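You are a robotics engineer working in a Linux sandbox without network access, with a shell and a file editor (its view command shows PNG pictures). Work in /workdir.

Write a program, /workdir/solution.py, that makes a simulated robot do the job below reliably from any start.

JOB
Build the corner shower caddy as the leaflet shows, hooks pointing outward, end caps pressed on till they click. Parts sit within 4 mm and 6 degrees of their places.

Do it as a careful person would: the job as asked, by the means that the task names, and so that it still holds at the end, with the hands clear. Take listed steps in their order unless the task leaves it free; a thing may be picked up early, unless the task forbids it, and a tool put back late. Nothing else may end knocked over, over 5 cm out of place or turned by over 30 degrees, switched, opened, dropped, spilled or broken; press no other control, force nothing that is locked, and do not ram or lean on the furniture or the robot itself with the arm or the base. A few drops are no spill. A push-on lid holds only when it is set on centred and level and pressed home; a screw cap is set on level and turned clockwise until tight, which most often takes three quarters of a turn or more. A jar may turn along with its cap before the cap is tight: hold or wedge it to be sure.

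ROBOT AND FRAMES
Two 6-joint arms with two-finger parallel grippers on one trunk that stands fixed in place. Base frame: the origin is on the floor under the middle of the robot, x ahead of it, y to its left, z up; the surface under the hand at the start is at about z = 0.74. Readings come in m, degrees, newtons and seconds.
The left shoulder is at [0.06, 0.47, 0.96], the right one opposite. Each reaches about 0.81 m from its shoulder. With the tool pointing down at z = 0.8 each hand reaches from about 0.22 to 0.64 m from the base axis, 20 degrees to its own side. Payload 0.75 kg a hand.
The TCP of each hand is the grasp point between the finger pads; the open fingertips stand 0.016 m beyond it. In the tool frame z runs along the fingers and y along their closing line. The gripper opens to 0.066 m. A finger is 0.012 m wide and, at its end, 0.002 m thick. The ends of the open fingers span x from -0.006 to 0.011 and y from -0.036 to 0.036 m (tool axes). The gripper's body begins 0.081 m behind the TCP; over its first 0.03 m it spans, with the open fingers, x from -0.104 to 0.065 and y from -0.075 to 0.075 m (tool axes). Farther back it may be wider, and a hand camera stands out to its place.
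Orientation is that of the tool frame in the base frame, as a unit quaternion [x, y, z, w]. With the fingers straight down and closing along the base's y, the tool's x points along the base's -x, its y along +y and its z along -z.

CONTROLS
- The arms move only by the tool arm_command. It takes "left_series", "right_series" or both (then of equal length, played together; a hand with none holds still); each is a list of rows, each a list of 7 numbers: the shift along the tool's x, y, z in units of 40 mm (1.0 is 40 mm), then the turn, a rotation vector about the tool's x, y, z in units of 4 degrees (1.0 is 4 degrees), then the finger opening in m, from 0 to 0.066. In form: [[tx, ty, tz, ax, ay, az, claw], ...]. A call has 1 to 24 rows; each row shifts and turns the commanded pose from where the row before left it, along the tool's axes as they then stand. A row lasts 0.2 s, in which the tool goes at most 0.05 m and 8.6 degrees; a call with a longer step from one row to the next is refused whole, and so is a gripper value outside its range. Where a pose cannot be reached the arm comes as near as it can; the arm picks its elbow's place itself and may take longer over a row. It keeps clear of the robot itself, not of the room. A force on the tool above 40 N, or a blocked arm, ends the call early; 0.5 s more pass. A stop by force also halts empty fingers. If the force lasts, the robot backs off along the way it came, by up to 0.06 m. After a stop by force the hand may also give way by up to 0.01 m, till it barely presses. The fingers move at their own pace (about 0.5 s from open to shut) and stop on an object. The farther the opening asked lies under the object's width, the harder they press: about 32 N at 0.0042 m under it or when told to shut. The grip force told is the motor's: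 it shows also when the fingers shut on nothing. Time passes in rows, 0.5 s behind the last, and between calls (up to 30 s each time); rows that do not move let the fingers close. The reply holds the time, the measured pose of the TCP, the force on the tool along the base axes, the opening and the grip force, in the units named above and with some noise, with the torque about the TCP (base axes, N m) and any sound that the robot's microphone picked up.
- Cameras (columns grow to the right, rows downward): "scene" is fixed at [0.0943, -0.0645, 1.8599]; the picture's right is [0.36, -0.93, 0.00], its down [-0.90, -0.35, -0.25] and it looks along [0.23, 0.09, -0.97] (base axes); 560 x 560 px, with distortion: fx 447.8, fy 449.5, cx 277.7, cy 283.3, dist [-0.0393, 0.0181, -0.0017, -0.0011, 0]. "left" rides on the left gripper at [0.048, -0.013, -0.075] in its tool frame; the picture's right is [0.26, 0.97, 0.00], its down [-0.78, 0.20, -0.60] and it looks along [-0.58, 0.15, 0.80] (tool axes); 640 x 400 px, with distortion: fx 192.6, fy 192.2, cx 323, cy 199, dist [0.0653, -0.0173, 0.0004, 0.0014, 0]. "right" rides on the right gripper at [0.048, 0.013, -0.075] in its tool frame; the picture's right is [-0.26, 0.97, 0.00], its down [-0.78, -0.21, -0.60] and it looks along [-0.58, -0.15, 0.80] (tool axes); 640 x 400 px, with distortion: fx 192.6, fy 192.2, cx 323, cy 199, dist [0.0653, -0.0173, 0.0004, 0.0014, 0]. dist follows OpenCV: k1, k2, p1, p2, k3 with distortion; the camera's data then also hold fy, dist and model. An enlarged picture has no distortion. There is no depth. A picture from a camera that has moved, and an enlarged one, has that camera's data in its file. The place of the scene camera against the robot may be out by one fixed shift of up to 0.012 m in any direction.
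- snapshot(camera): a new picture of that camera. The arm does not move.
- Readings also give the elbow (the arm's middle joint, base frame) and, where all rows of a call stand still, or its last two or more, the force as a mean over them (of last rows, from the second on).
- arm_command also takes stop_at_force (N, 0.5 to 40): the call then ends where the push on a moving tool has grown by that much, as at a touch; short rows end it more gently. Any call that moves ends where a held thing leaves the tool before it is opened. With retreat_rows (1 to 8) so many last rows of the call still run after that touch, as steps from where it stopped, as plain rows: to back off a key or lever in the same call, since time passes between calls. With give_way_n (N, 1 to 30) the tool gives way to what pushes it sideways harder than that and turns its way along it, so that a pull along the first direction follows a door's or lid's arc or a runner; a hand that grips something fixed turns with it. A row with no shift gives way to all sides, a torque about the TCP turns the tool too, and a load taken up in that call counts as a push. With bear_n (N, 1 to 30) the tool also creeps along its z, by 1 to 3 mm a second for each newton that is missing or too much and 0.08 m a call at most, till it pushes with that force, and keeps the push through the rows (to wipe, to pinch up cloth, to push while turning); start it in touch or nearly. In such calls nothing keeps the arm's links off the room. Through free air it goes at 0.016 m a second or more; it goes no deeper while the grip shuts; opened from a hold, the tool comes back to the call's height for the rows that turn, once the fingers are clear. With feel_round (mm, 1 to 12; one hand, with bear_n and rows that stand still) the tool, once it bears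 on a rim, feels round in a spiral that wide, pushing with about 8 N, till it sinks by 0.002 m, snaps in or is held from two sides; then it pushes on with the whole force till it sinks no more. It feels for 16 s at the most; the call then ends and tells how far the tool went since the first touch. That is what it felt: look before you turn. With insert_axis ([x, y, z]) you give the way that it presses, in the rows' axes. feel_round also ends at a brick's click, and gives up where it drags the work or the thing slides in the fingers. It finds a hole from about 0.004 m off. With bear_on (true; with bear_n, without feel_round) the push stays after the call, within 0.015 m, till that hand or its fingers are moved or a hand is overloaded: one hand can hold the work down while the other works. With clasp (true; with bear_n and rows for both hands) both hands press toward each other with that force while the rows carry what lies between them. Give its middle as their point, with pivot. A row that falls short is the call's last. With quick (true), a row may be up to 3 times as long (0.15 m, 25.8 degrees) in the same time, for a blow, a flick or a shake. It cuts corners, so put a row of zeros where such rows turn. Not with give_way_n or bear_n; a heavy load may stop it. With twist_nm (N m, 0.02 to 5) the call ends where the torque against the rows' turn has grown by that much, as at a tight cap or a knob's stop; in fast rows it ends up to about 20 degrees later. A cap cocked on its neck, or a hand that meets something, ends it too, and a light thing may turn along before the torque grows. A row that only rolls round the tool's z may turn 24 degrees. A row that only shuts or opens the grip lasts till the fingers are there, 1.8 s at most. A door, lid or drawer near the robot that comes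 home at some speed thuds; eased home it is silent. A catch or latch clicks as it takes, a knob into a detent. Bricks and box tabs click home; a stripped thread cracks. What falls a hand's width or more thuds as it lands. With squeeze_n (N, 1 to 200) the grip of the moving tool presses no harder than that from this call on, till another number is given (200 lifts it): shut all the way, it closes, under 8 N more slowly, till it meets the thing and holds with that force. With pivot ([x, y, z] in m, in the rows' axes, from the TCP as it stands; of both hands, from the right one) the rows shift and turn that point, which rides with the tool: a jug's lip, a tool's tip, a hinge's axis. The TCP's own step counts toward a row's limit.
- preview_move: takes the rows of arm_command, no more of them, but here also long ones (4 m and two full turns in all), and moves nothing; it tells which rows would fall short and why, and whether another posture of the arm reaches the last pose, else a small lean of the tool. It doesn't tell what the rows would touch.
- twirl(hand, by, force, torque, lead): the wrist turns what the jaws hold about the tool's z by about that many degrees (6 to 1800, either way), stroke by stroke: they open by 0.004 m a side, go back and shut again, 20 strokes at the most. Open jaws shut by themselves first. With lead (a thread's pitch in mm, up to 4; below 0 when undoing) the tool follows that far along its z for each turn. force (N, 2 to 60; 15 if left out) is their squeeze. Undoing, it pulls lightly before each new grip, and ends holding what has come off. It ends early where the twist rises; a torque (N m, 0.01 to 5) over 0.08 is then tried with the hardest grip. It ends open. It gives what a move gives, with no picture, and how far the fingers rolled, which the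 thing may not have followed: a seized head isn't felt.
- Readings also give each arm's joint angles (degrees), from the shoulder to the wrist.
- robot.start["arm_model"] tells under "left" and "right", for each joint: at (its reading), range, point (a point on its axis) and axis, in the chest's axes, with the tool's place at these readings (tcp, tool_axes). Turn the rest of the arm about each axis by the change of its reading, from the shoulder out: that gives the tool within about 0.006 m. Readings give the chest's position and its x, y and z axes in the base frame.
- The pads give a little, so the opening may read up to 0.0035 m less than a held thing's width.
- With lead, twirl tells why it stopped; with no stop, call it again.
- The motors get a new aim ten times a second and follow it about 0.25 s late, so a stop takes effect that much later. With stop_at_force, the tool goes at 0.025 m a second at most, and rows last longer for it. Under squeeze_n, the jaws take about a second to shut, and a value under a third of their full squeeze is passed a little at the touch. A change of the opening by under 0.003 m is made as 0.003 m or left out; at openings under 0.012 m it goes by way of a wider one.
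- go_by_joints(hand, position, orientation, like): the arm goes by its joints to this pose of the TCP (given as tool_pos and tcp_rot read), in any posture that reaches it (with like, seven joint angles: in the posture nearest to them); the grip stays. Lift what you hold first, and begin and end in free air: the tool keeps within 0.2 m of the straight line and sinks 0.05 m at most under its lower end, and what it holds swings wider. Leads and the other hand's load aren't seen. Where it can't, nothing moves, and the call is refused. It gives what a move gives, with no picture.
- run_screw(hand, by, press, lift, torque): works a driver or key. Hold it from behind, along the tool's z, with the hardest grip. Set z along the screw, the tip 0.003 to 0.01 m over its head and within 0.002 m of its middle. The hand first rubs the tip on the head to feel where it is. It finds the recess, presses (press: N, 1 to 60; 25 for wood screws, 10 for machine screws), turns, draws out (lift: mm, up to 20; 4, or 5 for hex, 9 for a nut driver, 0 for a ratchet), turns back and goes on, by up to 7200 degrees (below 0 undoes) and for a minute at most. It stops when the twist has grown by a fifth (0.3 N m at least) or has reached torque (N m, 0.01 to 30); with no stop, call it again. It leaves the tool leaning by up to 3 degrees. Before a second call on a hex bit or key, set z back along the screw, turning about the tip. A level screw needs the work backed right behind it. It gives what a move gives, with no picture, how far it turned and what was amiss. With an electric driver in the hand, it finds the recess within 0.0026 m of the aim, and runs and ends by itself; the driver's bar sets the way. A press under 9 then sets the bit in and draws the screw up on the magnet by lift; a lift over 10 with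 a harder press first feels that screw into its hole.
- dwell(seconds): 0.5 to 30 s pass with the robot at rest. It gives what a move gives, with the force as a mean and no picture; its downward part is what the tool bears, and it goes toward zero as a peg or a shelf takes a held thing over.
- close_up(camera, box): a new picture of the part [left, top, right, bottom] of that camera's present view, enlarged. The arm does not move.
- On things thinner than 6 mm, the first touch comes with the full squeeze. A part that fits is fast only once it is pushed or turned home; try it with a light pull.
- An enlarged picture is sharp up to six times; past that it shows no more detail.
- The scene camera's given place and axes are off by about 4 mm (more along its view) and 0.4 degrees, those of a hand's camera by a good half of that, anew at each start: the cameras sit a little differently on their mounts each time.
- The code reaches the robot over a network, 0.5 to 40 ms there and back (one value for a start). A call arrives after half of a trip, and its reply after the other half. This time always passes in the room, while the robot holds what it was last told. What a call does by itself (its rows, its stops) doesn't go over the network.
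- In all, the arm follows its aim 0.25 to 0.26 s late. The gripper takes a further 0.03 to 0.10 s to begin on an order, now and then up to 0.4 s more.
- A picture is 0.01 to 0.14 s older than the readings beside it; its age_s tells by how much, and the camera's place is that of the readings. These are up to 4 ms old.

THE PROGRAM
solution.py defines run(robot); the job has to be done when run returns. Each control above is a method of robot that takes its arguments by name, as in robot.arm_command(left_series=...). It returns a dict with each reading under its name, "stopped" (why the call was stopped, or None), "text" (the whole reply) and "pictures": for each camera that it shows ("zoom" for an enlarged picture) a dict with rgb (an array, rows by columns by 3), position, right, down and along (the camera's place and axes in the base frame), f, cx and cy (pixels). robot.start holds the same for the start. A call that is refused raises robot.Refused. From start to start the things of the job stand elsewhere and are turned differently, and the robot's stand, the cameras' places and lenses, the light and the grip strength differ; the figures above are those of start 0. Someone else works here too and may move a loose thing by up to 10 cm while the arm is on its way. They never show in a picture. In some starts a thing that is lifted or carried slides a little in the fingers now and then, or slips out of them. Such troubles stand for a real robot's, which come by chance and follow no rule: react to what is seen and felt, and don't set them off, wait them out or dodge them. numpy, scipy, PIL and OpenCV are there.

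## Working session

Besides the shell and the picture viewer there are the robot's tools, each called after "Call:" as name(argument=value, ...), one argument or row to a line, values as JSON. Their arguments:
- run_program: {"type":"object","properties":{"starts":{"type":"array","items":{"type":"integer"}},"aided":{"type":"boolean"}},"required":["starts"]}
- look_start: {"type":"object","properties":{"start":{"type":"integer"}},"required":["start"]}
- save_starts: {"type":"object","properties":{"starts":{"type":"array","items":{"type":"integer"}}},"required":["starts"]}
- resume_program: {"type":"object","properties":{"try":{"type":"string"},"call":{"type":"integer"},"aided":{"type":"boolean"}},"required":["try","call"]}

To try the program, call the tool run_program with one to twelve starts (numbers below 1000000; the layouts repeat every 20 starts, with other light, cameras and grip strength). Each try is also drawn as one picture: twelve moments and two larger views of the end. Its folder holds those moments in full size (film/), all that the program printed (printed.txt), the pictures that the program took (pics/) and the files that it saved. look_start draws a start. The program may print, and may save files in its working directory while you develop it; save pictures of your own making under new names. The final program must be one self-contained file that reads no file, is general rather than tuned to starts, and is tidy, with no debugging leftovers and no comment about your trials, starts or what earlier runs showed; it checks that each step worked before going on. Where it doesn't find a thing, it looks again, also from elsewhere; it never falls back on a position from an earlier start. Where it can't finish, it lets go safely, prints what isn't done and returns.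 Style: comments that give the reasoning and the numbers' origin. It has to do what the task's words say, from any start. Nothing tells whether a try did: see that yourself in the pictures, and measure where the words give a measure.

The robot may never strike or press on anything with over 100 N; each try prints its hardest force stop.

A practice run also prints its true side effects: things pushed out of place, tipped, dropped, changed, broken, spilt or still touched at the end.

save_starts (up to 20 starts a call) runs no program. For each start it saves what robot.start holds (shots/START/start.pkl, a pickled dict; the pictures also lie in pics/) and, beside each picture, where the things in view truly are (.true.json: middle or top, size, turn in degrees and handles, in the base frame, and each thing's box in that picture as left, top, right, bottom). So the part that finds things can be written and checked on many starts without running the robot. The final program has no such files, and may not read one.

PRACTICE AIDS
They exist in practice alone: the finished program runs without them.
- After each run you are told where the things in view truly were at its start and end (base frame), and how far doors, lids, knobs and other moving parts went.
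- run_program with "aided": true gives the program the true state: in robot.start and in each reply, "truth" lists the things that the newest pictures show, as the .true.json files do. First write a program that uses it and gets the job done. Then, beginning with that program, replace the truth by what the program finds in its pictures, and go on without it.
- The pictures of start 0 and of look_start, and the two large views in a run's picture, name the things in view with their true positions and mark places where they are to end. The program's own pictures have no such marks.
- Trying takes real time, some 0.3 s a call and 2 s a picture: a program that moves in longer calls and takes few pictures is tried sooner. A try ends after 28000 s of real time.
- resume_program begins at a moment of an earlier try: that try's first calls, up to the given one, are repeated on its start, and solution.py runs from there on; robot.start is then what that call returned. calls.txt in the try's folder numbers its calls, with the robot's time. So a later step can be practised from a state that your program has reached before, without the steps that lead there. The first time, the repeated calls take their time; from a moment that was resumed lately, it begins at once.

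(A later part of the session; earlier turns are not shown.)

```bash
cd /workdir && cat dev/s3_vision.py
```

```text
# ---------------------------------------------------------------------------
# Vision: the edges of the known shapes are fitted to the edges in the pictures
# ---------------------------------------------------------------------------

# Colours are compared as differences of logarithms, which takes out a camera's gain and
# cast. The rows give brightness and two hues; hue counts double, as shadows leave it alone.
OPPONENT = np.array([[0.33, 0.34, 0.33], [0.8, -0.8, 0.0], [0.45, 0.45, -0.9]], np.float32)
DARK_FLOOR = 22.0  # grey levels added before the logarithm, so that grain in the dark stays small
NEAREST = 0.008    # m in front of a lens


def tone(rgb):
    return np.log(np.asarray(rgb, np.float32) + DARK_FLOOR) @ OPPONENT.T


class Body:
    """Something with a pose. It rides on a parent (None: the room) near an anchor; how far
    it is off that anchor is a set of unknowns in the estimate."""

    def __init__(self, estimate, solids=(), parent=None, unknowns=6):
        self.estimate, self.solids, self.parent = estimate, solids, parent
        self.anchor, self.basis = np.eye(4), np.eye(6, unknowns)
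        self.slot = estimate.enrol(self, unknowns)

    @property
    def offset(self):
        return from_vector(self.basis @ self.estimate.state[self.slot])

    @property
    def T(self):
        return (np.eye(4) if self.parent is None else self.parent.T) @ self.anchor @ self.offset

    @property
    def doubt(self):
        return self.basis @ self.estimate.cov[self.slot, self.slot] @ self.basis.T

    def rides_on(self, other):
        return self is other or (self.parent is not None and self.parent.rides_on(other))

    def put(self, parent, T, sigma):
        """Forget all about this body but that it rides on this parent and is now near T."""
        self.parent, self.anchor = parent, T if parent is None else inv(parent.T) @ T
        self.fade(0.0, sigma)

    def fade(self, keep, sigma):
        """Keep this share of each unknown, and fill the rest with fresh doubt."""
        keep = np.broadcast_to(keep, len(sigma))
        self.estimate.state[self.slot] *= keep
        self.estimate.cov[self.slot] *= keep[:, None]
        self.estimate.cov[:, self.slot] *= keep
        self.loosen(sigma * np.sqrt(1 - keep ** 2))

    def loosen(self, sigma):
        self.estimate.cov[self.slot, self.slot] += np.diag(sigma ** 2 + 1e-12)


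class View:
    """A picture as a pinhole camera would have taken it. It holds good till that camera moves."""

    def __init__(self, picture, camera):
        self.camera = camera
        self.f = float(picture["f"])
        self.centre = np.array([picture["cx"], picture["cy"]], float)
        self.rgb = np.ascontiguousarray(picture["rgb"], np.uint8)
        self.size = np.array(self.rgb.shape[1::-1])
        self.valid = np.ones(self.rgb.shape[:2], bool)
        if picture.get("dist") is not None:
            ideal = np.array([[self.f, 0, self.centre[0]], [0, self.f, self.centre[1]], [0, 0, 1]])
            real = ideal.copy()
            real[1, 1] = picture.get("fy", self.f)
            x, y = cv2.initUndistortRectifyMap(real, np.asarray(picture["dist"], float), None, ideal,
                                               tuple(map(int, self.size)), cv2.CV_32FC1)
            self.rgb = cv2.remap(self.rgb, x, y, cv2.INTER_CUBIC, borderMode=cv2.BORDER_REPLICATE)
            self.valid = (x > 1) & (y > 1) & (x < self.size[0] - 2) & (y < self.size[1] - 2)
        self.cache = {}

    @property
    def T(self):
        return self.camera.T

    def pixels(self, points):
        """Pixels of points given in the camera's axes."""
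        return points[..., :2] / np.maximum(points[..., 2:], 1e-4) * self.f + self.centre

    def inside(self, pixels):
        ok = np.all((pixels > 2) & (pixels < self.size - 3), -1)
        index = np.where(ok[..., None], pixels, 0).astype(int)
        return ok & self.valid[index[..., 1], index[..., 0]]

    def slopes(self, blur):
        """The blurred picture, its tone gradients along x and y, and their level in plain areas."""
        if blur not in self.cache:
            soft = cv2.GaussianBlur(self.rgb.astype(np.float32), (0, 0), blur)
            tones = tone(soft)
            gx = cv2.Sobel(tones, -1, 1, 0, scale=1 / 8)
            gy = cv2.Sobel(tones, -1, 0, 1, scale=1 / 8)
            grain = float(np.median(length(gx[::5, ::5])))
            self.cache[blur] = soft, gx, gy, max(3.5 * grain, 0.014 / blur)
        return self.cache[blur]


def cast(view, bodies, pixels):
    """Depth and expected tone of what lies behind each pixel, and whether that tone is certain."""
    rays = np.c_[(pixels - view.centre) / view.f, np.ones(len(pixels))]
    depth = np.full(len(rays), np.inf)
    colour = np.tile(np.array(TABLE_COLOUR, float), (len(rays), 1))
    certain = np.ones(len(rays), bool)
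    to_camera = inv(view.T)
    for body in bodies:
        T = to_camera @ body.T
        eye = inv(T)[:3, 3]
        for solid in body.solids:
            corners = apply(T, solid.vertices)
            if corners[:, 2].max() < NEAREST:
                continue
            chosen = np.arange(len(rays))
            if corners[:, 2].min() > 1e-3:
                box = view.pixels(corners)
                chosen = np.flatnonzero(np.all((pixels > box.min(0)) & (pixels < box.max(0)), 1))
            height = solid.normals @ eye - solid.offsets
            front = np.flatnonzero(height > 1e-9)
            if not len(chosen) or not len(front):
                continue
            # A ray meets a quad if it passes on the inner side of all four of its edges.
            quads = corners[solid.quads[front]]
            sides = np.cross(np.roll(quads, -1, 1), quads).astype(np.float32)
            some = rays[chosen].astype(np.float32)
            hit = some @ sides[:, 0].T >= 0
            for k in (1, 2, 3):
                hit &= some @ sides[:, k].T >= 0
            ray, face = np.nonzero(hit)
            ray, face = chosen[ray], front[face]
            slant = np.sum((solid.normals[face] @ T[:3, :3].T) * rays[ray], 1)
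            distance = height[face] / np.maximum(-slant, 1e-9)
            order = np.argsort(-distance)
            order = order[(distance[order] < depth[ray[order]]) & (distance[order] > NEAREST)]
            ray, face = ray[order], face[order]
            depth[ray] = distance[order]
            # The light comes from above: upright faces are about 0.6 as bright as level ones.
            light = 0.6 + 0.4 * np.clip(solid.normals[face] @ body.T[2, :3], -0.3, 1)
            colour[ray] = light[:, None] * solid.colour
            certain[ray] = solid.colour is not STEEL
    return depth, tone(colour), certain


class Lines:
    """Points on the edges of the wanted bodies that a view should show, with the step in tone
    expected across each. The other bodies only hide them or form their background."""

    def __init__(self, view, wanted, others=(), spacing=5.0, probe=1.2):
        to_camera = inv(view.T)
        found = [(np.zeros(0, int), np.zeros((0, 3)), np.zeros((0, 3)), np.zeros((0, 2)), np.zeros((0, 2), int))]
        for index, body in enumerate(wanted):
            T = to_camera @ body.T
            eye = inv(T)[:3, 3]
            for number, solid in enumerate(body.solids):
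                front = solid.normals @ eye - solid.offsets > 1e-9
                one, two = front[solid.edge_faces.T]
                chosen = np.flatnonzero(((one != two) | (solid.crease & one))[solid.point_edge])
                points = apply(T, solid.points[chosen])
                keep = (points[:, 2] > NEAREST) & view.inside(view.pixels(points))
                if not keep.any():
                    continue
                chosen, points = chosen[keep], points[keep]
                along = view.pixels(points + solid.steps[chosen] @ T[:3, :3].T) - view.pixels(points)
                keep = np.diff(np.floor(np.cumsum(length(along)) / spacing + 0.5), prepend=0) > 0
                found.append((np.full(keep.sum(), index), solid.points[chosen[keep]], points[keep], along[keep],
                              np.c_[np.full(keep.sum(), number), chosen[keep]]))
        owner, local, points, along, source = map(np.concatenate, zip(*found))
        pixels, normal = view.pixels(points), unit(along[:, ::-1] * [1, -1])
        reach = np.maximum(probe, 0.5 * MM * view.f / points[:, 2:]) * normal
        everything = [*wanted, *(body for body in others if body not in wanted)]
        depth, tones, certain = cast(view, everything, np.r_[pixels, pixels + reach, pixels - reach])
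        n = len(pixels)
        step = tones[n:2 * n] - tones[2 * n:]
        # Where two solids merge without a step or a gap there is no line to see.
        gap = np.abs(np.minimum(depth[n:2 * n], 9) - np.minimum(depth[2 * n:], 9)) > 4 * MM
        keep = (depth[:n] > points[:, 2] - 1.2 * MM) & (gap | (length(step) > 0.03))
        self.view, self.wanted = view, list(wanted)
        self.owner, self.local, self.points, self.source = owner[keep], local[keep], points[keep], source[keep]
        self.pixels, self.normal = pixels[keep], normal[keep]
        # A shadow can turn a step in brightness round, so where the hue changes too, that is what counts.
        step, certain = step[keep], (certain[n:2 * n] & certain[2 * n:])[keep]
        coloured = certain & (length(step[:, 1:]) > 0.22)
        self.emphasis = np.where(coloured[:, None], [0.25, 1, 1], 1).astype(np.float32)
        self.step, self.signed = unit(step * self.emphasis), certain & (length(step) > 0.2)

    @property
    def scale(self):
        """Pixels to the millimetre."""
        return MM * self.view.f / np.median(self.points[:, 2])

    def strength(self, gradient, grain):
        """0 to 1: how much tone gradients (points by trials by 3) look like the expected edges."""
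        gradient = gradient * self.emphasis[:, None]
        size = length(gradient) + 1e-9
        agree = np.einsum("ptc,pc->pt", gradient, self.step) / size
        trust = np.where(self.signed[:, None], np.clip(0.35 + 0.75 * agree, 0.06, 1), 0.6)
        return trust * size ** 2 / (size ** 2 + grain ** 2)

    def measure(self, reach):
        """Look this many pixels to both sides of each point and keep the four best edges."""
        stride = max(1.0, reach / 12)
        soft, _, _, grain = self.view.slopes(0.8 if stride < 1.5 else 1.5)
        half = int(np.ceil(reach / stride)) + 2
        offsets = np.arange(-half, half + 1) * stride
        where = self.pixels[:, None] + offsets[:, None] * self.normal[:, None]
        sideways = self.normal[:, None, ::-1] * [1.5, -1.5]
        profile = sum(cv2.remap(soft, (where + k * sideways).astype(np.float32), None, cv2.INTER_LINEAR,
                                borderMode=cv2.BORDER_REPLICATE) for k in (-1, 0, 1)) / 3
        tones = tone(profile)
        strength = self.strength((tones[:, 2:] - tones[:, :-2]) / (2 * stride), 0.75 * grain)
        # Peaks are placed on the plain grey levels; logarithms would pull them to the dark side.
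        rise = length(profile[:, 2:] - profile[:, :-2])
        before, at, after = rise[:, :-2], rise[:, 1:-1], rise[:, 2:]
        strength = strength[:, 1:-1] * ((at >= before) & (at > after))
        place = offsets[2:-2] + stride * 0.5 * (after - before) / np.maximum(2 * at - before - after, 1e-6)
        best = np.argsort(-strength, 1)[:, :4]
        self.weights = np.take_along_axis(strength, best, 1)
        self.places = np.clip(np.take_along_axis(place, best, 1), -2 * reach, 2 * reach)

    def motion(self, estimate):
        """How each point moves in the picture with each unknown: points by 2 by unknowns."""
        x, y, z = self.points.T
        camera, one = self.view.T, np.ones(len(z))
        pull = np.stack([np.c_[one, 0 * one, -x / z], np.c_[0 * one, one, -y / z]], 1) @ camera[:3, :3].T
        pull *= self.view.f / z[:, None, None]
        J = np.zeros((len(z), 2, len(estimate.state)))
        for body in estimate.bodies:
            sign = np.array([int(seen.rides_on(body)) for seen in self.wanted]) - self.view.camera.rides_on(body)
            some = np.flatnonzero(sign[self.owner])
            if len(some):
                T = body.T
                force = (pull[some] * sign[self.owner[some], None, None]) @ T[:3, :3]
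                lever = apply(inv(T) @ camera, self.points[some])[:, None]
                J[some, :, body.slot] = np.concatenate([force @ body.offset[:3, :3].T,
                                                        np.cross(lever, force)], -1) @ body.basis
        return J

    def score(self, where, blur):
        """Summed edge strength for each of many trial places of the points (points by trials by 2)."""
        _, gx, gy, grain = self.view.slopes(blur)
        gradient = sum(cv2.remap(g, where.astype(np.float32), None, cv2.INTER_NEAREST) * n[:, None, None]
                       for g, n in zip((gx, gy), self.normal.T.astype(np.float32))) * self.emphasis[:, None]
        # An edge of the wrong sense counts against a trial, so that clutter scores nothing on the whole.
        power = np.einsum("ptc,ptc->pt", gradient, gradient) + 1e-12
        agree = np.einsum("ptc,pc->pt", gradient, self.step.astype(np.float32)) / np.sqrt(power)
        return np.sum(np.where(self.signed[:, None], agree * agree * agree, 0.25) * power / (power + 6 * grain ** 2), 0)

    def support(self):
        """For each wanted body: how many of its points lie on an edge, and how many it has."""
        if not len(self.points):
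            return np.zeros((2, len(self.wanted)))
        self.measure(5)
        near = np.abs(self.places) < 1.2 + 0.25 * MM * self.view.f / self.points[:, 2:]
        worth = np.where(self.signed, 1.0, 0.4)
        found = np.any(near & (self.weights > 0.25), 1)
        return np.array([np.bincount(self.owner, w, len(self.wanted)) for w in (worth * found, worth)])


class Estimate:
    """One Kalman filter for the unknowns of all bodies. A sight is (view, wanted bodies, other bodies)."""

    def __init__(self):
        self.bodies, self.state, self.cov = [], np.zeros(0), np.zeros((0, 0))
        self.random = np.random.default_rng(0)

    def enrol(self, body, unknowns):
        self.bodies.append(body)
        self.state, self.cov = np.pad(self.state, (0, unknowns)), np.pad(self.cov, (0, unknowns))
        return slice(len(self.state) - unknowns, len(self.state))

    def save(self):
        return self.state.copy(), self.cov.copy(), [(body.parent, body.anchor) for body in self.bodies]

    def restore(self, saved):
        self.state, self.cov = saved[0].copy(), saved[1].copy()
        for body, (parent, anchor) in zip(self.bodies, saved[2]):
            body.parent, body.anchor = parent, anchor

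    def pin(self, sight, within):
        """Take it that the bodies show within so many millimetres of where the view now has them.
        Whatever error the hand may have, they then share it."""
        lines = Lines(*sight, spacing=8.0)
        if len(lines.points):
            J = lines.motion(self).mean(0) / lines.scale
            gain = self.cov @ J.T
            self.cov -= gain @ np.linalg.solve(J @ gain + within ** 2 * np.eye(2), gain.T)

    def search(self, sights, boldness, farthest):
        """Of many random states that the doubt allows, the one that puts most points on edges.
        They move the lines by up to about the farthest distance (mm). This brings a fit into reach."""
        lines = [Lines(*sight, spacing=8.0, probe=2.5) for sight in sights]
        lines = [line for line in lines if len(line.points)]
        if not lines:
            return self.state
        values, axes = np.linalg.eigh(self.cov)
        root = axes * np.sqrt(np.maximum(values, 0))
        motions = [line.motion(self) @ root for line in lines]
        # Only the few ways of moving that show most in the pictures are worth trying.
        together = np.concatenate(motions).reshape(-1, len(values))
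        effects, ways = (part[..., -6:] for part in np.linalg.eigh(2 * together.T @ together / len(together)))
        effects = np.sqrt(np.maximum(effects, 1e-6))[:, None]
        best, stray = np.zeros((6, 1)), min(boldness * effects.max(), farthest * lines[0].scale)
        for trials in (1500, 600, 300, 300):
            draws = np.repeat(best, trials // best.shape[1], 1)
            draws[:, 1:] += np.minimum(stray / effects, boldness * 0.7) * self.random.standard_normal((6, trials - 1))
            blur = 1.5 if stray < 6 else 2.5 if stray < 18 else 4.5
            scores = -0.1 * np.sum(draws ** 2, 0)
            for line, motion in zip(lines, motions):
                scores += line.score(line.pixels[:, None] + (motion @ ways @ draws).transpose(0, 2, 1), blur)
            best, stray = draws[:, np.argsort(-scores)[:6]], stray / (3 if stray > 12 else 2)
        return self.state + root @ ways @ best[:, 0]

    def fit(self, sights, reaches, guess=None):
        """Update the estimate so that the edges match, beginning at a guess of the state if there is one.
        Each round looks less far (mm) round the edges."""
        start, update = self.state, None
        self.state = start if guess is None else guess
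        for reach in reaches:
            lines = [line for line in (Lines(*sight) for sight in sights) if len(line.points)]
            if not lines:
                break
            spans = [max(3.0, reach * line.scale) for line in lines]
            for line, span in zip(lines, spans):
                line.measure(span)
            spans = np.repeat(spans, [len(line.points) for line in lines])
            places = np.concatenate([line.places for line in lines])
            weights = np.concatenate([line.weights for line in lines])
            # The shapes are good to about 0.15 mm, which counts in enlarged pictures.
            slack = np.concatenate([0.15 * MM * line.view.f / line.points[:, 2] for line in lines])
            J = np.concatenate([np.einsum("pc,pcu->pu", line.normal, line.motion(self)) for line in lines])
            seen = np.flatnonzero(J.any(0))
            J, prior = J[:, seen], np.linalg.inv(self.cov[np.ix_(seen, seen)])
            step = (self.state - start)[seen]
            places = places + (J @ step)[:, None]
            for narrowing in np.geomspace(2, 6, 12):
                # Each point is drawn to the edges near it, the nearer and the more alike the harder.
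                variance = (np.maximum(spans / narrowing, 0.6) ** 2 + slack ** 2)[:, None]
                share = weights * np.exp(-0.5 * (places - (J @ step)[:, None]) ** 2 / variance)
                share /= share.sum(1, keepdims=True) + 0.15
                # Neighbouring points err alike, so about six of them count as one.
                share /= 6 * variance
                H = prior + J.T @ (J * share.sum(1, keepdims=True))
                step = np.linalg.solve(H, J.T @ np.sum(share * places, 1))
            gain = self.cov[:, seen] @ prior
            self.state = start + gain @ step
            update = gain @ (self.cov[np.ix_(seen, seen)] - np.linalg.inv(H)) @ gain.T
        if update is not None:
            self.cov -= (update + update.T) / 2
```

```bash
cd /workdir && cat dev/s4_arm.py && cat build.py && cat dev/tlook.py
```

```text
# ---------------------------------------------------------------------------
# The arms. Joints, in degrees: waist, shoulder, elbow, forearm roll, wrist, tool roll
# ---------------------------------------------------------------------------

# Link lengths from robot.start["arm_model"]. The elbow sits a little ahead of the upper arm.
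LINKS = [np.eye(4), np.eye(4), shift(59.55, 0, 300), shift(z=300), np.eye(4), shift(z=199.7)]
AXES = "zyyzyz"
UPPER_ARM, FOREARM, HAND_LENGTH, CRANK = 0.30585, 0.3, 0.1997, 11.227
# Inside the joints' ranges, and off the straight elbow and the straight wrist.
LOWEST, HIGHEST = np.array([-120, -60, 30, -150, 18, -160]), np.array([120, 66, 165, 150, 118, 160])
# Friction leaves each joint this far short of its aim, and it gives like a spring (N m / rad).
# Both come from the readings while a joint is swept to and fro, or pressed against the table.
LAG = np.array([0.2, 0.85, 0.22, 0.22, 0.2, 0.3])
STIFFNESS = np.array([50.0, 250.0, 340.0, 12.0, 110.0, 6.0])
# How far the true hand may be from the read one, as pictures from many postures show. Lasting:
# each joint's zero, the shoulder's place and the tool's seat. Passing: what changes with posture.
LASTING = np.r_[np.array([0.7, 0.2, 0.2, 2, 1.5, 2.5]) * DEG, np.array([4.5, 2.5, 1]) * MM, spread(0.5, 0.5, 0.4, 0.2)]
PASSING = spread(1, 1, 0.2, 0.2)
WIDE_OPEN, EMPTY = 66.0, 0.8  # mm; a tray's wall, the thinnest thing held, reads about 2


class Mishap(Exception):
    """A step went wrong in a way that another go may mend."""


class Arm:
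    def __init__(self, robot, side, estimate):
        self.robot, self.side = robot, side
        self.shoulder = np.array([0.06, 0.47 if side == "left" else -0.47, 0.96])
        self.hand = Body(estimate, HAND, unknowns=len(LASTING) + len(PASSING))
        self.hand.loosen(np.r_[LASTING, PASSING])
        self.fingers = Body(estimate, parent=self.hand, unknowns=0)
        self.camera, self.grip = Body(estimate), Body(estimate)
        self.q, self.width, self.held, self.snaps = np.zeros(6), None, None, 0
        self.read(robot.start)
        picture = robot.start["pictures"][side]
        axes = Rotation.from_matrix(np.transpose([picture[axis] for axis in ("right", "down", "along")]))
        self.camera.put(self.hand, pose(picture["position"], axes.as_matrix()), spread(2.5, 2.5, 0.2, 0.2))
        self.grip.put(self.hand, self.hand.T @ PINCH, np.zeros(6))
        # The robot is sent aim = wish + trim + lag, the lag on the side to which each joint last went.
        self.sent, self.wish, self.trim, self.heading = self.hand.anchor, self.q, np.zeros(6), np.zeros(6)
        self.opening = WIDE_OPEN

    def halted(self, why):
        """After a stop, or a row that fell short, the robot aims at where it has got to."""
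        self.sent, self.wish, self.trim, self.heading = self.hand.anchor, self.q, np.zeros(6), np.zeros(6)
        return Mishap(f"the {self.side} arm {why}")

    def frames(self, q):
        frames = [pose(self.shoulder)]
        for link, axis, angle in zip(LINKS, AXES, q):
            frames.append(frames[-1] @ link @ turn(axis, angle))
        return frames[1:]

    def jacobian(self, q):
        """Shift and turn of the tool, in its own axes, for a radian of each joint."""
        frames = self.frames(q)
        joints = [inv(frames[-1]) @ frame for frame in frames]
        axes = np.array([joint[:3, "xyz".index(axis)] for joint, axis in zip(joints, AXES)])
        return np.c_[np.cross([joint[:3, 3] for joint in joints], axes), axes].T

    def solve(self, T):
        """Joint angles, elbow up, at which the tool reads T. Out of reach the elbow comes out straight."""
        wrist = T[:3, 3] - HAND_LENGTH * T[:3, 2] - self.shoulder
        span = np.clip(length(wrist), 0.02, UPPER_ARM + FOREARM - 1e-6)
        waist = np.arctan2(wrist[1], wrist[0]) / DEG
        lean = (np.arctan2(length(wrist[:2]), wrist[2])
                - np.arccos((UPPER_ARM ** 2 + span ** 2 - FOREARM ** 2) / (2 * UPPER_ARM * span))) / DEG
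        bend = np.arccos((span ** 2 - UPPER_ARM ** 2 - FOREARM ** 2) / (2 * UPPER_ARM * FOREARM)) / DEG
        R = turn("y", -lean - bend) @ turn("z", -waist) @ T
        hand = np.arctan2([R[1, 2], length(R[:2, 2]), R[2, 1]], [R[0, 2], R[2, 2], -R[2, 0]]) / DEG
        return np.r_[waist, lean - CRANK, bend + CRANK, hand]

    def error_basis(self, q):
        shoulder = np.r_[self.frames(q)[-1][:3, :3].T, np.zeros((3, 3))]
        return np.c_[self.jacobian(q), shoulder, np.eye(6), np.eye(6)]

    def joints_for(self, T):
        """Joint angles at which the tool truly is at T."""
        q = self.solve(T @ inv(self.hand.offset))
        for _ in range(2):
            q = self.solve(T @ inv(from_vector(self.error_basis(q) @ self.hand.estimate.state[self.hand.slot])))
        return q

    def ease(self, T):
        """Degrees left to the nearest joint limit at T; below zero it cannot be taken."""
        q = self.joints_for(T)
        return min((q - LOWEST).min(), (HIGHEST - q).min())

    def bearing(self, point):
        """The direction from the shoulder to a point, in degrees."""
        return np.arctan2(point[1] - self.shoulder[1], point[0] - self.shoulder[0]) / DEG

    def tool_for(self, T):
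        """Where the tool has to be for what it holds to be at T."""
        return T @ inv(self.held.T) @ self.hand.T

    @property
    def load_point(self):
        """The origin of what is held, in the tool's axes."""
        return (inv(self.hand.T) @ self.held.T)[:3, 3]

    def read(self, reply):
        self.hand.anchor = pose(reply[self.side + "_tool_pos"],
                                Rotation.from_quat(reply[self.side + "_tcp_rot"]).as_matrix())
        q = self.solve(self.hand.anchor)
        # What was learnt about the passing errors wears off as the joints travel.
        keep = np.exp(-0.02 - length(q - self.q) / 60)
        self.hand.fade(np.r_[np.ones(len(LASTING)), np.full(len(PASSING), keep)], np.r_[LASTING, PASSING])
        self.q, self.hand.basis = q, self.error_basis(q)
        width = reply[self.side + "_grip_width"] / MM
        if width != self.width:
            self.width, self.fingers.solids = width, finger_solids(width)
        self.snaps += "snap" in reply["text"]
        self.reply = reply

    def follow(self, path, opening=None):
        """Go through these joint angles, one row for each."""
        self.opening = self.opening if opening is None else float(np.clip(opening, 0, WIDE_OPEN))
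        rows = []
        for q in path:
            self.heading = np.clip(self.heading + (q - self.wish) / 0.1, -1, 1)
            self.wish = q
            aim = q + self.trim + LAG * self.heading
            aim[2] = max(aim[2], CRANK + 8)  # an aim out of reach would be dropped without notice
            aim = self.frames(aim)[-1]
            step = to_vector(inv(self.sent) @ aim)
            pieces = 1 + int(max(length(step[:3]) / 0.048, length(step[3:]) / (8.3 * DEG)))
            for left in range(pieces, 0, -1):
                step = to_vector(inv(self.sent) @ aim) / left
                self.sent = self.sent @ from_vector(step)
                rows.append([*(step[:3] / 0.04).tolist(), *(step[3:] / (4 * DEG)).tolist(), self.opening * MM])
        for first in range(0, len(rows), 24):
            self.read(self.robot.arm_command(**{self.side + "_series": rows[first:first + 24]}))
            if self.reply["stopped"]:
                raise self.halted(self.reply["stopped"])
            if self.held and self.width < EMPTY:
                raise Mishap(f"the {self.held.name} has left the fingers")

    def set_fingers(self, opening):
        self.follow([self.wish] * 2, opening)

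    def go(self, poses, pace=30.0, opening=None):
        """Move by the joints through true poses of the tool, pace (mm) in a row, and ease off at both ends."""
        stops = np.array([self.wish, *map(self.joints_for, poses)])
        tools = [self.frames(q)[-1] for q in stops]
        legs = [max(length(a[:3, 3] - b[:3, 3]) / MM, 5 * np.abs(p - q).max(), 1e-3)
                for a, b, p, q in zip(tools, tools[1:], stops, stops[1:])]
        marks = np.r_[0, np.cumsum(legs)]
        rows = int(np.ceil(marks[-1] / pace + min(1.5, marks[-1] / pace / 2)))
        speed = np.minimum(np.minimum(np.arange(1, rows + 1), np.arange(rows, 0, -1)), 2.5)
        along = np.cumsum(speed) / speed.sum() * marks[-1]
        self.follow(np.transpose([np.interp(along, marks, angles) for angles in stops.T]), opening)

    def miss(self, T, point):
        """How far (mm) a point given in the tool's axes is from where the tool at T would have it."""
        return (apply(self.hand.T, point) - apply(T, point)) / MM

    def settle(self, T, point, within=0.8, fresh=True):
        """Bring a point of the tool to its place. Friction stops the joints at much the same spot
        each time they come the same way, so come down a few times and trim the aim by the mean miss."""
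        q, inward = self.joints_for(T), -np.sign(self.shoulder[1])
        rise = self.joints_for(lifted(T, 14)) - q
        back = np.where(np.abs(rise) > 0.7, rise, 0.7 * np.array([inward, -1, -1, inward, 1, inward]))
        for gain in (1.0 if fresh else 0.4, 0.6, 0.4, 0.3, 0.3, 0.3):
            self.follow([q + share * back for share in (0.5, 1, 0.6, 0.3, 0.1, 0)])
            self.trim += gain * np.clip(q - self.q, -3, 3)
            miss = self.miss(T, point)
            if gain < 1 and length(miss[:2]) < within and abs(miss[2]) < 1.5:
                break
        # Joints that need not move for the way down rest best in the middle of their friction.
        self.heading[[0, 3, 5]] *= np.abs(rise[[0, 3, 5]]) > 0.3

    def slide(self, T, pace=8.0):
        """Move straight to T."""
        start = self.frames(self.wish)[-1] @ self.hand.offset
        pieces = 1 + int(length(T[:3, 3] - start[:3, 3]) / 0.015)
        self.go([between(start, T, (k + 1) / pieces) for k in range(pieces)], pace)

    def relax(self):
        """Stop pushing: wish for the place where the arm is."""
        self.follow([(self.wish + self.q) / 2, self.q])
import sys;sys.path.insert(0,'/workdir/dev')
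import harness
text=harness.source()
if sys.argv[1:]==['final']:
    text=''.join(l for l in text.splitlines(True) if not l.rstrip().endswith('#D'))
    assert 'dev.' not in text
    compile(text,'solution.py','exec');open('/workdir/solution.py','w').write(text)
else:
    compile(text,'x','exec');open('/workdir/dev/frozen.py','w').write(text);open('/workdir/solution.py','w').write(open('/workdir/dev/wrapper.py').read())
import os;os.environ['OMP_NUM_THREADS']=os.environ['OPENBLAS_NUM_THREADS']='1'
exec(open('/workdir/dev/why.py').read())
import cv2,collections,time;cv2.setNumThreads(1)
m.dev.quiet=True;R=collections.defaultdict(list);t0=time.time()
for fn in sorted(glob.glob('/workdir/runs/'+sys.argv[1]+'/v/*_look.pkl')):
    pic=glob.glob(fn[:-9]+'a_*.jpg')
    if not pic: continue
    tag=pic[0].split('a_',1)[1][:-4]
    if len(sys.argv)>2 and not any(tag.endswith(x) for x in sys.argv[2:]): continue
    b,(views,thing)=m.dev.unsnap(fn,None)
    b.match(views,b.known(),[thing],[t for t in b.group(b.base) if t is not thing] if len(views)>1 else [],enough=.72)
    R[tag].append(b.agreement(views,[thing]))
    if tag=='check_soap': print(fn[-24:-9],to_vector(inv(b.grid.T@shift(z=25))@thing.T)/spread(1,1,1,1))
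print('; '.join(f'{k} {np.mean(v):.2f}/{min(v):.2f}' for k,v in sorted(R.items())),round(time.time()-t0))
```

```bash
cd /workdir && cat dev/s5_world.py
```

```text
# ---------------------------------------------------------------------------
# The table top: what lies where, as the cameras on the hands tell it
# ---------------------------------------------------------------------------

class Thing(Body):
    """A part of the kit or a holder. It looks the same after a turn by its period (0: any turn)."""

    def __init__(self, estimate, name, solids, period=360):
        super().__init__(estimate, solids)
        self.name, self.period = name, period
        self.cloud = surface(solids, 4)
        self.height = max(solid.vertices[:, 2].max() for solid in solids) / MM
        self.likenesses = [turn("z", angle) for angle in range(0, 360, period or 15)]
        self.known = self.fallen = False
        self.loosen(np.zeros(6))

    def loosen(self, sigma):
        """A thing's doubt is given along the room's axes, however it lies."""
        R = np.kron(np.eye(2), self.T[:3, :3])
        self.estimate.cov[self.slot, self.slot] += R.T @ np.diag(sigma ** 2 + 1e-12) @ R

    def rests(self):
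        """Upright, and the ways it may lie when it has toppled: low, on a face of its hull that its middle is over."""
        planes = ConvexHull(np.concatenate([solid.vertices for solid in self.solids])).equations
        middle, found = self.cloud.mean(0), [pose(-self.cloud[:, 2].min() * UP)]
        heights = -planes @ np.r_[middle, 1]
        for height, down in sorted(zip(heights, planes[:, :3]), key=lambda face: face[0]):
            new = all(apply(turned, down) @ rest[2, :3] > -0.8 for rest in found for turned in self.likenesses)
            if new and height < 0.04 and down[2] < 0.9 and np.all(planes @ np.r_[middle + height * down, 1] < 1e-5):
                R = Rotation.align_vectors([-UP], [down])[0].as_matrix()
                found.append(pose(height * UP - R @ middle, R))
        return found


def deviation(thing, T, goal):
    """How far a thing at T is from a goal: sideways and up or down in mm, and its lean and turn in degrees."""
    error = inv(goal) @ T
    return np.abs([length(error[:2, 3]) / MM, error[2, 3] / MM, tilt_of(error),
                   wrap(yaw_of(error), thing.period) if thing.period else 0.0])


def aimed(point, heading, tilt):
    """The tool at a point, its fingers leaning from straight down towards the heading by the tilt.
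    The camera is then behind and under the fingers."""
    return pose(point) @ turn("z", heading) @ turn("y", 180 - tilt)


HAND_CLOUD = surface(HAND, 12)
FINGER_CLOUD = surface(finger_solids(0)[:1], 4)


def finger_cloud(opening):
    one = FINGER_CLOUD + [0, opening * MM / 2, 0]
    return np.r_[one, one * [1, -1, 1]]


def room(obstacles, points, most=25.0):
    """The gap (mm) between these points and the obstacles or the table."""
    gap = obstacles.query(points, distance_upper_bound=most * MM)[0].min()
    return min(gap / MM, (points[:, 2].min() - TABLE_Z) / MM, most)


def outline(view, bodies):
    """A mask of the pixels that the bodies cover."""
    mask = np.zeros(view.valid.shape, np.uint8)
    for body in bodies:
        T = inv(view.T) @ body.T
        for solid in body.solids:
            corners = apply(T, solid.vertices)
            corners = view.pixels(corners[corners[:, 2] > 2 * MM])
            if len(corners) > 2:
                cv2.fillConvexPoly(mask, cv2.convexHull(np.round(corners).astype(np.int32)), 1)
    return mask > 0


CELL = 0.004
PLAN = np.stack(np.meshgrid(np.arange(0.15, 0.8, CELL), np.arange(-0.68, 0.68, CELL), [TABLE_Z],
                            indexing="ij"), -1)[:, :, 0]


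def stencil(points):
    """The cells inside the outline round these points, in a patch that has the origin in its middle."""
    cells = np.round(points[:, 1::-1] / CELL).astype(np.int32)
    reach = np.abs(cells).max() + 4
    return cv2.fillConvexPoly(np.zeros((2 * reach + 1,) * 2, np.uint8), cv2.convexHull(cells + reach), 1)


def footprint(points, margin):
    """The cells of the table's plan within a margin (mm) of the outline round these points."""
    outside = np.ones(PLAN.shape[:2], np.uint8)
    cells = np.round((points - PLAN[0, 0])[:, 1::-1] / CELL).astype(np.int32)
    cv2.fillConvexPoly(outside, cv2.convexHull(cells), 0)
    return cv2.distanceTransform(outside, cv2.DIST_L2, 5) * CELL <= margin * MM


class Bench:
    def __init__(self, robot):
        self.robot, self.estimate, self.things = robot, Estimate(), []
        self.left, self.right = self.arms = [Arm(robot, side, self.estimate) for side in ("left", "right")]
        self.hook_shelf = self.add("hook shelf", hook_shelf_solids())
        self.soap_shelf = self.add("soap shelf", soap_shelf_solids())
        self.base = self.add("base", base_solids())
        self.soap_pan = self.add("soap pan", pan_solids(85, 20, BLUE), 180)
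        self.drip_pan = self.add("drip pan", pan_solids(110, 22, BLACK), 180)
        self.pot = self.add("brush pot", pot_solids(), 0)
        self.soap = self.add("soap", soap_solids(), 180)
        self.grid = self.add("drain grid", grid_solids(), 180)
        self.board = self.add("board", board_solids())
        self.rack = self.add("rack", rack_solids(), 180)
        self.hooks = [self.add("hook", hook_solids()) for _ in range(2)]
        self.caps = [self.add("end cap", cap_solids(), 0) for _ in range(3)]
        self.long_legs = [self.add("long leg", leg_solids(LONG_LEG), 0) for _ in range(3)]
        self.short_legs = [self.add("short leg", leg_solids(SHORT_LEG), 0) for _ in range(3)]
        self.legs, self.holders = self.long_legs + self.short_legs, [self.board, self.rack]
        for thing, place in zip(self.hooks + self.caps, BOARD_HOOKS + BOARD_CAPS):
            thing.put(self.board, place, spread(1, 0.3, 0.5, 2))
        self.table, self.leads = np.zeros(PLAN.shape[:2], bool), []

    def add(self, *description):
        self.things.append(Thing(self.estimate, *description))
        return self.things[-1]

    def known(self):
        return [thing for thing in self.things if thing.known]

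    def standing(self):
        return [thing for thing in self.known() if not any(thing.rides_on(arm.hand) for arm in self.arms)]

    def other(self, arm):
        return self.left if arm is self.right else self.right

    def photo(self, arm):
        return View(self.robot.snapshot(camera=arm.side)["pictures"][arm.side], arm.camera)

    def close_up(self, arm, points, margin=12.0):
        """An enlarged picture that takes in these points and a margin (mm) round them."""
        lens = self.robot.start["pictures"][arm.side]
        size = np.array(lens["rgb"].shape[1::-1])
        points = apply(inv(arm.camera.T), points)
        depth = np.maximum(points[:, 2:], 0.03)
        pixels = np.clip(points[:, :2] / depth * lens["f"] + [lens["cx"], lens["cy"]], 0, size)
        rim = margin * MM * lens["f"] / np.median(depth)
        # Pictures are sharp up to six times.
        box = size * np.clip(np.max((np.ptp(pixels, 0) + 2 * rim) / size), 1 / 5, 0.8)
        corner = np.clip((pixels.min(0) + pixels.max(0) - box) / 2, 0, size - box)
        reply = self.robot.close_up(camera=arm.side, box=np.round(np.r_[corner, corner + box]).astype(int).tolist())
        return View(reply["pictures"]["zoom"], arm.camera)

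    def sights(self, views, wanted):
        return [(view, list(wanted), self.known() + [arm.fingers for arm in self.arms]
                 + [arm.hand for arm in self.arms if arm.camera is not view.camera]) for view in views]

    def support(self, views, things):
        """For each thing: the share of its expected edges that the views bear out, and their number."""
        found, count = sum(Lines(*sight, spacing=4.0).support() for sight in self.sights(views, things))
        return found / np.maximum(count, 1), count

    def agreement(self, views, *groups):
        """The share of a group's edges that is borne out; for several groups, the mean over those in view."""
        found, count = np.transpose([(share @ count, count.sum())
                                     for share, count in (self.support(views, group) for group in groups if group)])
        return np.average(found / (count + 4), weights=np.clip(count / 60, 0.01, 1))

    def match(self, views, wanted, *judged, reaches=(5, 2.5, 1.2), enough=0.78):
        """Fit the wanted things. While the judged ones agree badly, search for a better fit,
        by turns far and wide and close round the best so far."""
        sights, start = self.sights(views, wanted), self.estimate.save()
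        self.estimate.fit(sights, reaches)
        most, best = self.agreement(views, *judged), self.estimate.save()
        history = [most]  #D
        for boldness, farthest in ((1.2, np.inf), (2, 3), (2.2, np.inf), (2, 5), (2, 2)):
            if most > enough or (most < 0.3 and farthest < np.inf):
                continue
            self.estimate.restore(start)
            self.estimate.state = (start if farthest == np.inf else best)[0].copy()
            guess = self.estimate.search(sights, boldness, farthest)
            self.estimate.restore(start)
            self.estimate.fit(sights, reaches, guess)
            agreement = self.agreement(views, *judged)
            history.append(agreement)  #D
            if agreement > most:
                most, best = agreement, self.estimate.save()
        self.estimate.restore(best)
        # A poor fit may be a false one, so it leaves much of the doubt.
        self.estimate.cov += np.clip((0.85 - most) / 0.4, 0, 1) ** 2 * (start[1] - best[1])
        dev.note('   match', [t.name for t in judged[0]][:2], np.array(history))  #D
        return most

    def plan_view(self, view, image, height):
        """An image redrawn as seen from above, true to scale at a height over the table."""
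        points = apply(inv(view.T), PLAN + height * UP)
        pixels = np.where(points[..., 2:] > 0.05, np.clip(view.pixels(points), -9, 9999), -9)
        return cv2.remap(image.astype(np.float32), pixels.astype(np.float32), None, cv2.INTER_LINEAR)

    @staticmethod
    def well_seen(view, points):
        """Near enough, and seen steeply enough, to tell the small parts apart."""
        rays = view.T[:3, 3] - points
        return (length(rays) < 0.52) & (unit(rays)[..., 2] > 0.6)

    def contrast(self, view):
        """Each pixel's tone against that of the bare table, and which pixels nothing known covers."""
        free = view.valid & ~outline(view, self.sights([view], [])[0][2])
        tones = tone(view.slopes(0.8)[0])
        middle = (np.abs(PLAN[..., 0] - 0.48) < 0.16) & (np.abs(PLAN[..., 1]) < 0.55)
        middle &= self.plan_view(view, free, 0) > 0.99
        table = np.median(self.plan_view(view, tones, 0)[middle] if middle.any() else tones[free], 0)
        return tones - table, free

    def guesses(self, thing, view):
        """Patches on the table with the thing's colour and outline, and for each the poses that would suit it."""
        contrast, free = self.contrast(view)
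        weight = np.array([0.5, 1, 1])  # brightness changes with the light, hue much less
        wanted = (tone(0.9 * np.array(thing.solids[0].colour)) - tone(TABLE_COLOUR)) * weight
        likeness = np.clip(1.2 - length(contrast * weight - wanted) ** 2 / (0.7 * wanted @ wanted), 0, 1)
        near, found = self.well_seen(view, PLAN), []
        for rest in thing.rests() if thing.fallen else [np.eye(4)]:
            plan = self.plan_view(view, likeness * free, np.median(apply(rest, thing.cloud)[:, 2]))
            for T in (turn("z", yaw) @ rest for yaw in range(0, 360 if tilt_of(rest) > 1 else thing.period or 1, 12)):
                shape = stencil(apply(T, thing.cloud)).astype(np.float32)
                border = cv2.dilate(shape, np.ones((7, 7))) - shape
                response = cv2.filter2D(plan, -1, shape / shape.sum() - 0.7 * border / border.sum(),
                                        borderType=cv2.BORDER_CONSTANT)
                peaks = near & (response > 0.25) & (response == cv2.dilate(response, np.ones((15, 15))))
                found += [(value, pose(point) @ T) for value, point in zip(response[peaks], PLAN[peaks])]
        found.sort(key=lambda guess: -guess[0])
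        patches = []
        for T in (T for value, T in found if value > 0.5 * found[0][0]):
            patch = next((patch for patch in patches if length(T[:3, 3] - patch[0][:3, 3]) < 0.05), None)
            if patch is None:
                patches.append([T])
            elif len(patch) < 5 and all(deviation(thing, T, other)[2:].max() > 35 for other in patch):
                patch.append(T)
        dev.note('  guesses', thing.name, found and found[0][0], [(p[0][:2, 3], [round(yaw_of(T)) for T in p]) for p in patches[:3]])  #D
        return patches[:3]

    def group(self, thing):
        """A thing and all that stands on it."""
        return [other for other in self.things if other.rides_on(thing)]

    def lose(self, thing):
        """A thing is not where it should be. That is still the first place to look for it."""
        thing.put(None, thing.T, np.zeros(6))
        thing.fallen = thing not in (*self.holders, self.base)
        self.leads.append((thing, thing.T[:3, 3]))
        for member in self.group(thing):
            member.known = False

    def find(self, thing, arm, view):
        """Look for a thing anywhere in this wide view, and make sure of it in a close-up.
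        What looks right but is partly hidden is noted as a lead for a later look."""
        start, group = self.estimate.save(), self.group(thing)
        for patch in self.guesses(thing, view):
            fits = []
            for T in patch:
                thing.put(None, T, spread(80, 0.2, 0.1, 8))
                self.estimate.pin((view, group), 7)
                fits.append((self.match([view], group, group, reaches=(7, 4), enough=0.6), self.estimate.save()))
                self.estimate.restore(start)
            fits = [state for agreement, state in sorted(fits, key=lambda fit: -fit[0]) if agreement > 0.45]
            if fits and self.confirm(thing, arm, view, fits):
                for member in group:
                    member.known = True
                return
            self.estimate.restore(start)

    def confirm(self, thing, arm, view, fits):
        self.estimate.restore(fits[0])
        group = self.group(thing)
        cloud = np.concatenate([apply(member.T, member.cloud[::3]) for member in group])
        pixels = view.pixels(apply(inv(view.T), cloud))
        columns, rows = pixels[view.inside(pixels)].astype(int).T
        if np.sum(~outline(view, [arm.fingers])[rows, columns]) < 0.95 * len(cloud):
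            dev.note('   try lead', thing.name, thing.T[:2, 3])  #D
            self.leads.append((thing, thing.T[:3, 3]))
            return False
        near, results = self.close_up(arm, cloud, 16), []
        for state in fits:
            self.estimate.restore(state)
            thing.loosen(spread(4, 0, 0, 3))
            results.append((self.match([near], self.known() + group, group), self.estimate.save()))
            if results[-1][0] > 0.75:
                break
        agreement, state = max(results, key=lambda result: result[0])
        self.estimate.restore(state)
        dev.note('   CONFIRM', thing.name, agreement, thing.T[:3, 3], round(tilt_of(thing.T)))  #D
        dev.show([near], self.known() + group, self, 'find')  #D
        # Look-alikes reach 0.58. The legs, which are sorted out later, hide a third of their rack.
        return agreement > (0.55 if thing is self.rack else 0.66)

    def locate(self, arm):
        """Take a wide picture and work out from the known things where the hand truly is."""
        view, landmarks = self.photo(arm), self.standing()
        self.age()
        start = self.estimate.save()
        if landmarks and self.match([view], landmarks, landmarks, reaches=(7, 4, 2), enough=0.7) < 0.45:
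            self.estimate.restore(start)
        return view

    def inspect(self, thing, arms, more=np.zeros((0, 3)), others=()):
        """Take close looks at a thing, and at some more points, from these hands, and fit all that
        shows. The thing counts as much as all the given others. Returns the views."""
        views = [self.close_up(arm, np.r_[apply(thing.T, thing.cloud[::5]), more]) for arm in arms]
        self.age()
        dev.snap(self, 'look', (views, thing))  #D
        self.match(views, self.known(), [thing], [other for other in others if other is not thing], enough=0.72)
        return views

    def age(self):
        """Nothing is taken to stand quite still between two looks."""
        for thing in self.standing():
            thing.loosen(spread(0.1, 0.05, 0.05, 0.1) if thing.parent else spread(0.4, 0, 0, 0.2))

    def retire(self, arm):
        """Draw the hand back to its own side, high over the table."""
        side = np.sign(arm.shoulder[1])
        T = aimed((0.34, side * 0.33, 1.03), -side * 27, 15)
        if length(T[:3, 3] - arm.hand.T[:3, 3]) > 0.04:
            self.travel(arm, T)

    def glance(self, point, tilt=None, heading=None):
        """Look at a point from a third of a metre with the nearer hand, the more slantwise the farther
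        off it is. Shut fingers leave the most of the picture free. Returns the arm and its view."""
        arm = min(self.arms, key=lambda arm: (arm.held is not None, length(point - arm.shoulder)))
        tilt = tilt or np.clip(75 * (length((point - arm.shoulder)[:2]) - 0.2), 0, 45)
        T = aimed(point, arm.bearing(point) if heading is None else heading, tilt) @ shift(-20, 0, -300)
        if length(self.other(arm).hand.T[:2, 3] - T[:2, 3]) < 0.35:
            self.retire(self.other(arm))
        self.travel(arm, T, opening=0)
        return arm, self.locate(arm)

    def scan(self, point):
        """Look round a point for whatever is missing, and note where the table shows."""
        arm, view = self.glance(np.r_[point[:2], TABLE_Z])
        for thing in self.missing():
            # The seat in the base could be taken for the drip pan itself.
            if self.base.known or thing is not self.drip_pan:
                self.find(thing, arm, view)
        contrast, free = self.contrast(view)
        plain = free & (np.abs(contrast[..., 0]) < 0.3) & (length(contrast[..., 1:]) < 0.06)
        self.table |= (self.plan_view(view, plain, 0) > 0.7) & self.well_seen(view, PLAN)
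        dev.show([view], self.known(), self, 'survey')  #D

    def missing(self):
        return [thing for thing in self.things if not thing.known and not thing.parent
                and (thing.fallen or thing not in self.legs)]

    def seek(self):
        """Follow the leads, then go over the whole table from there outwards, till nothing is missing."""
        stops = [np.array([x, y, TABLE_Z]) for x in (0.3, 0.42, 0.55) for y in (0.48, 0.27, 0.06, -0.06, -0.27, -0.48)]
        first, followed = self.leads[0][1] if self.leads else stops[0], []
        while self.missing():
            leads = [point for thing, point in self.leads
                     if not thing.known and all(length(point - done) > 0.03 for done in followed)]
            if not leads and not stops:
                raise Mishap("cannot find the " + ", ".join(thing.name for thing in self.missing()))
            stops.sort(key=lambda stop: length(stop - first))
            followed.append(leads[0] if leads else stops.pop(0))
            # A little chance keeps a second search from taking the same pictures as the first.
            self.scan(followed[-1] + self.estimate.random.uniform(-0.015, 0.015, 3))
        self.leads.clear()

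    def survey(self):
        for arm in self.arms:
            # The fingers are always in the same place, and so tell how the camera sits on its mount.
            view = View(self.robot.start["pictures"][arm.side], arm.camera)
            self.estimate.fit([(view, [arm.fingers], [])], (8, 5, 3, 1.5))
        for x, y in ((0.5, 0.31), (0.52, 0.02), (0.35, 0.15), (0.35, 0.45)):
            self.scan((x, y))
            self.scan((x, -y))
        self.seek()
        self.sort_legs()
        for thing in self.things:
            self.table |= footprint(apply(thing.T, thing.cloud), 8)

    def sort_legs(self):
        """Tell the long legs from the short ones by trying both shapes on each peg of the rack."""
        arm, _ = self.glance(self.rack.T[:3, 3] + 0.05 * UP, 30, 0)
        view = self.close_up(arm, apply(self.rack.T, [(x, 0, z) for x in (-0.135, 0.135) for z in (0, 0.134)]))
        self.match([view], self.known(), self.known())
        doubt, start, lead = spread(1.5, 0.3, 0.5, 0), self.estimate.save(), []
        for place in RACK_PLACES:
            scores = []
            for leg in (self.long_legs[0], self.short_legs[0]):
                leg.put(self.rack, self.rack.T @ place, doubt)
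                scores.append(self.match([view], [leg], [leg], reaches=(4, 2), enough=0.0))
                self.estimate.restore(start)
            lead.append(scores[1] - scores[0])
        dev.note('legs', np.array(lead))  #D
        for leg, number in zip(self.legs, np.argsort(lead)):
            leg.put(self.rack, self.rack.T @ RACK_PLACES[number], doubt)
            leg.known = True
        self.match([view], self.known(), self.legs, enough=0.0)
        dev.show([view], self.known(), self, 'legs')  #D
        dev.compare(self)  #D

    def forearm(self, arm, q):
        """Points along the axis of the forearm, which is 60 mm thick."""
        frames = arm.frames(q)
        return np.linspace(frames[2][:3, 3], frames[3][:3, 3], 16)

    def obstacles(self, without=None, other=None):
        """A search tree over all that stands on the table, and over the other arm if that is given."""
        clouds = [apply(thing.T, thing.cloud) for thing in self.standing() if thing is not without]
        if other:
            clouds += [apply(other.hand.T, np.r_[HAND_CLOUD, finger_cloud(other.width)])]
            clouds += [self.forearm(other, other.q) + step for step in 0.03 * np.r_[np.eye(3), -np.eye(3)]]
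        return cKDTree(np.concatenate(clouds))

    def travel(self, arm, T, opening=None):
        """Rise, swing over at the least height that clears everything, and come down to T."""
        obstacles, best = self.obstacles(other=self.other(arm)), (-np.inf, None)
        cloud = np.r_[HAND_CLOUD, finger_cloud(arm.width)[::3], finger_cloud(opening or arm.width)[::3]]
        if arm.held:
            cloud = np.r_[cloud, apply(inv(arm.hand.T) @ arm.held.T, arm.held.cloud[::4])]

        def raised(start, height):
            start = pose(max(0.02, height - start[2, 3]) * UP) @ start
            inward = pose(0.01 * unit((arm.shoulder - start[:3, 3]) * [1, 1, 0]))
            for _ in range(15):
                if arm.joints_for(start)[2] < LOWEST[2]:
                    start = inward @ start
            return start

        lowest = min(arm.hand.T[2, 3], T[2, 3])
        for height in np.arange(lowest, max(lowest + 0.01, 1.17), 0.025):
            over = raised(arm.hand.T, height), raised(T, height)
            ends = [arm.joints_for(end) for end in over]
            least = np.inf
            for q in np.linspace(*ends, 2 + int(np.abs(ends[1] - ends[0]).max() / 2.5)):
                least = min(least, room(obstacles, apply(arm.frames(q)[-1] @ arm.hand.offset, cloud)),
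                            room(obstacles, self.forearm(arm, q), 60) - 30)
                if least <= best[0]:
                    break
            if least > best[0]:
                best = least, over
            if least > 22:
                break
        dev.note('  travel', arm.side, T[:3, 3], 'room', best[0], 'via', best[1][0][2, 3], best[1][1][2, 3], arm.joints_for(T).round())  #D
        if best[0] < 6:
            raise Mishap(f"no free way for the {arm.side} arm")
        first, last = best[1]
        arm.go([*(between(arm.hand.T, first, k / 4) for k in range(1, 5)),
                *(between(last, T, k / 4) for k in range(5))], 24 if arm.held else 36, opening)
        # Sag and friction leave the hand up to 15 mm off.
        if length(arm.miss(T, PINCH[:3, 3])) > 30:
            raise arm.halted("did not get there")
```

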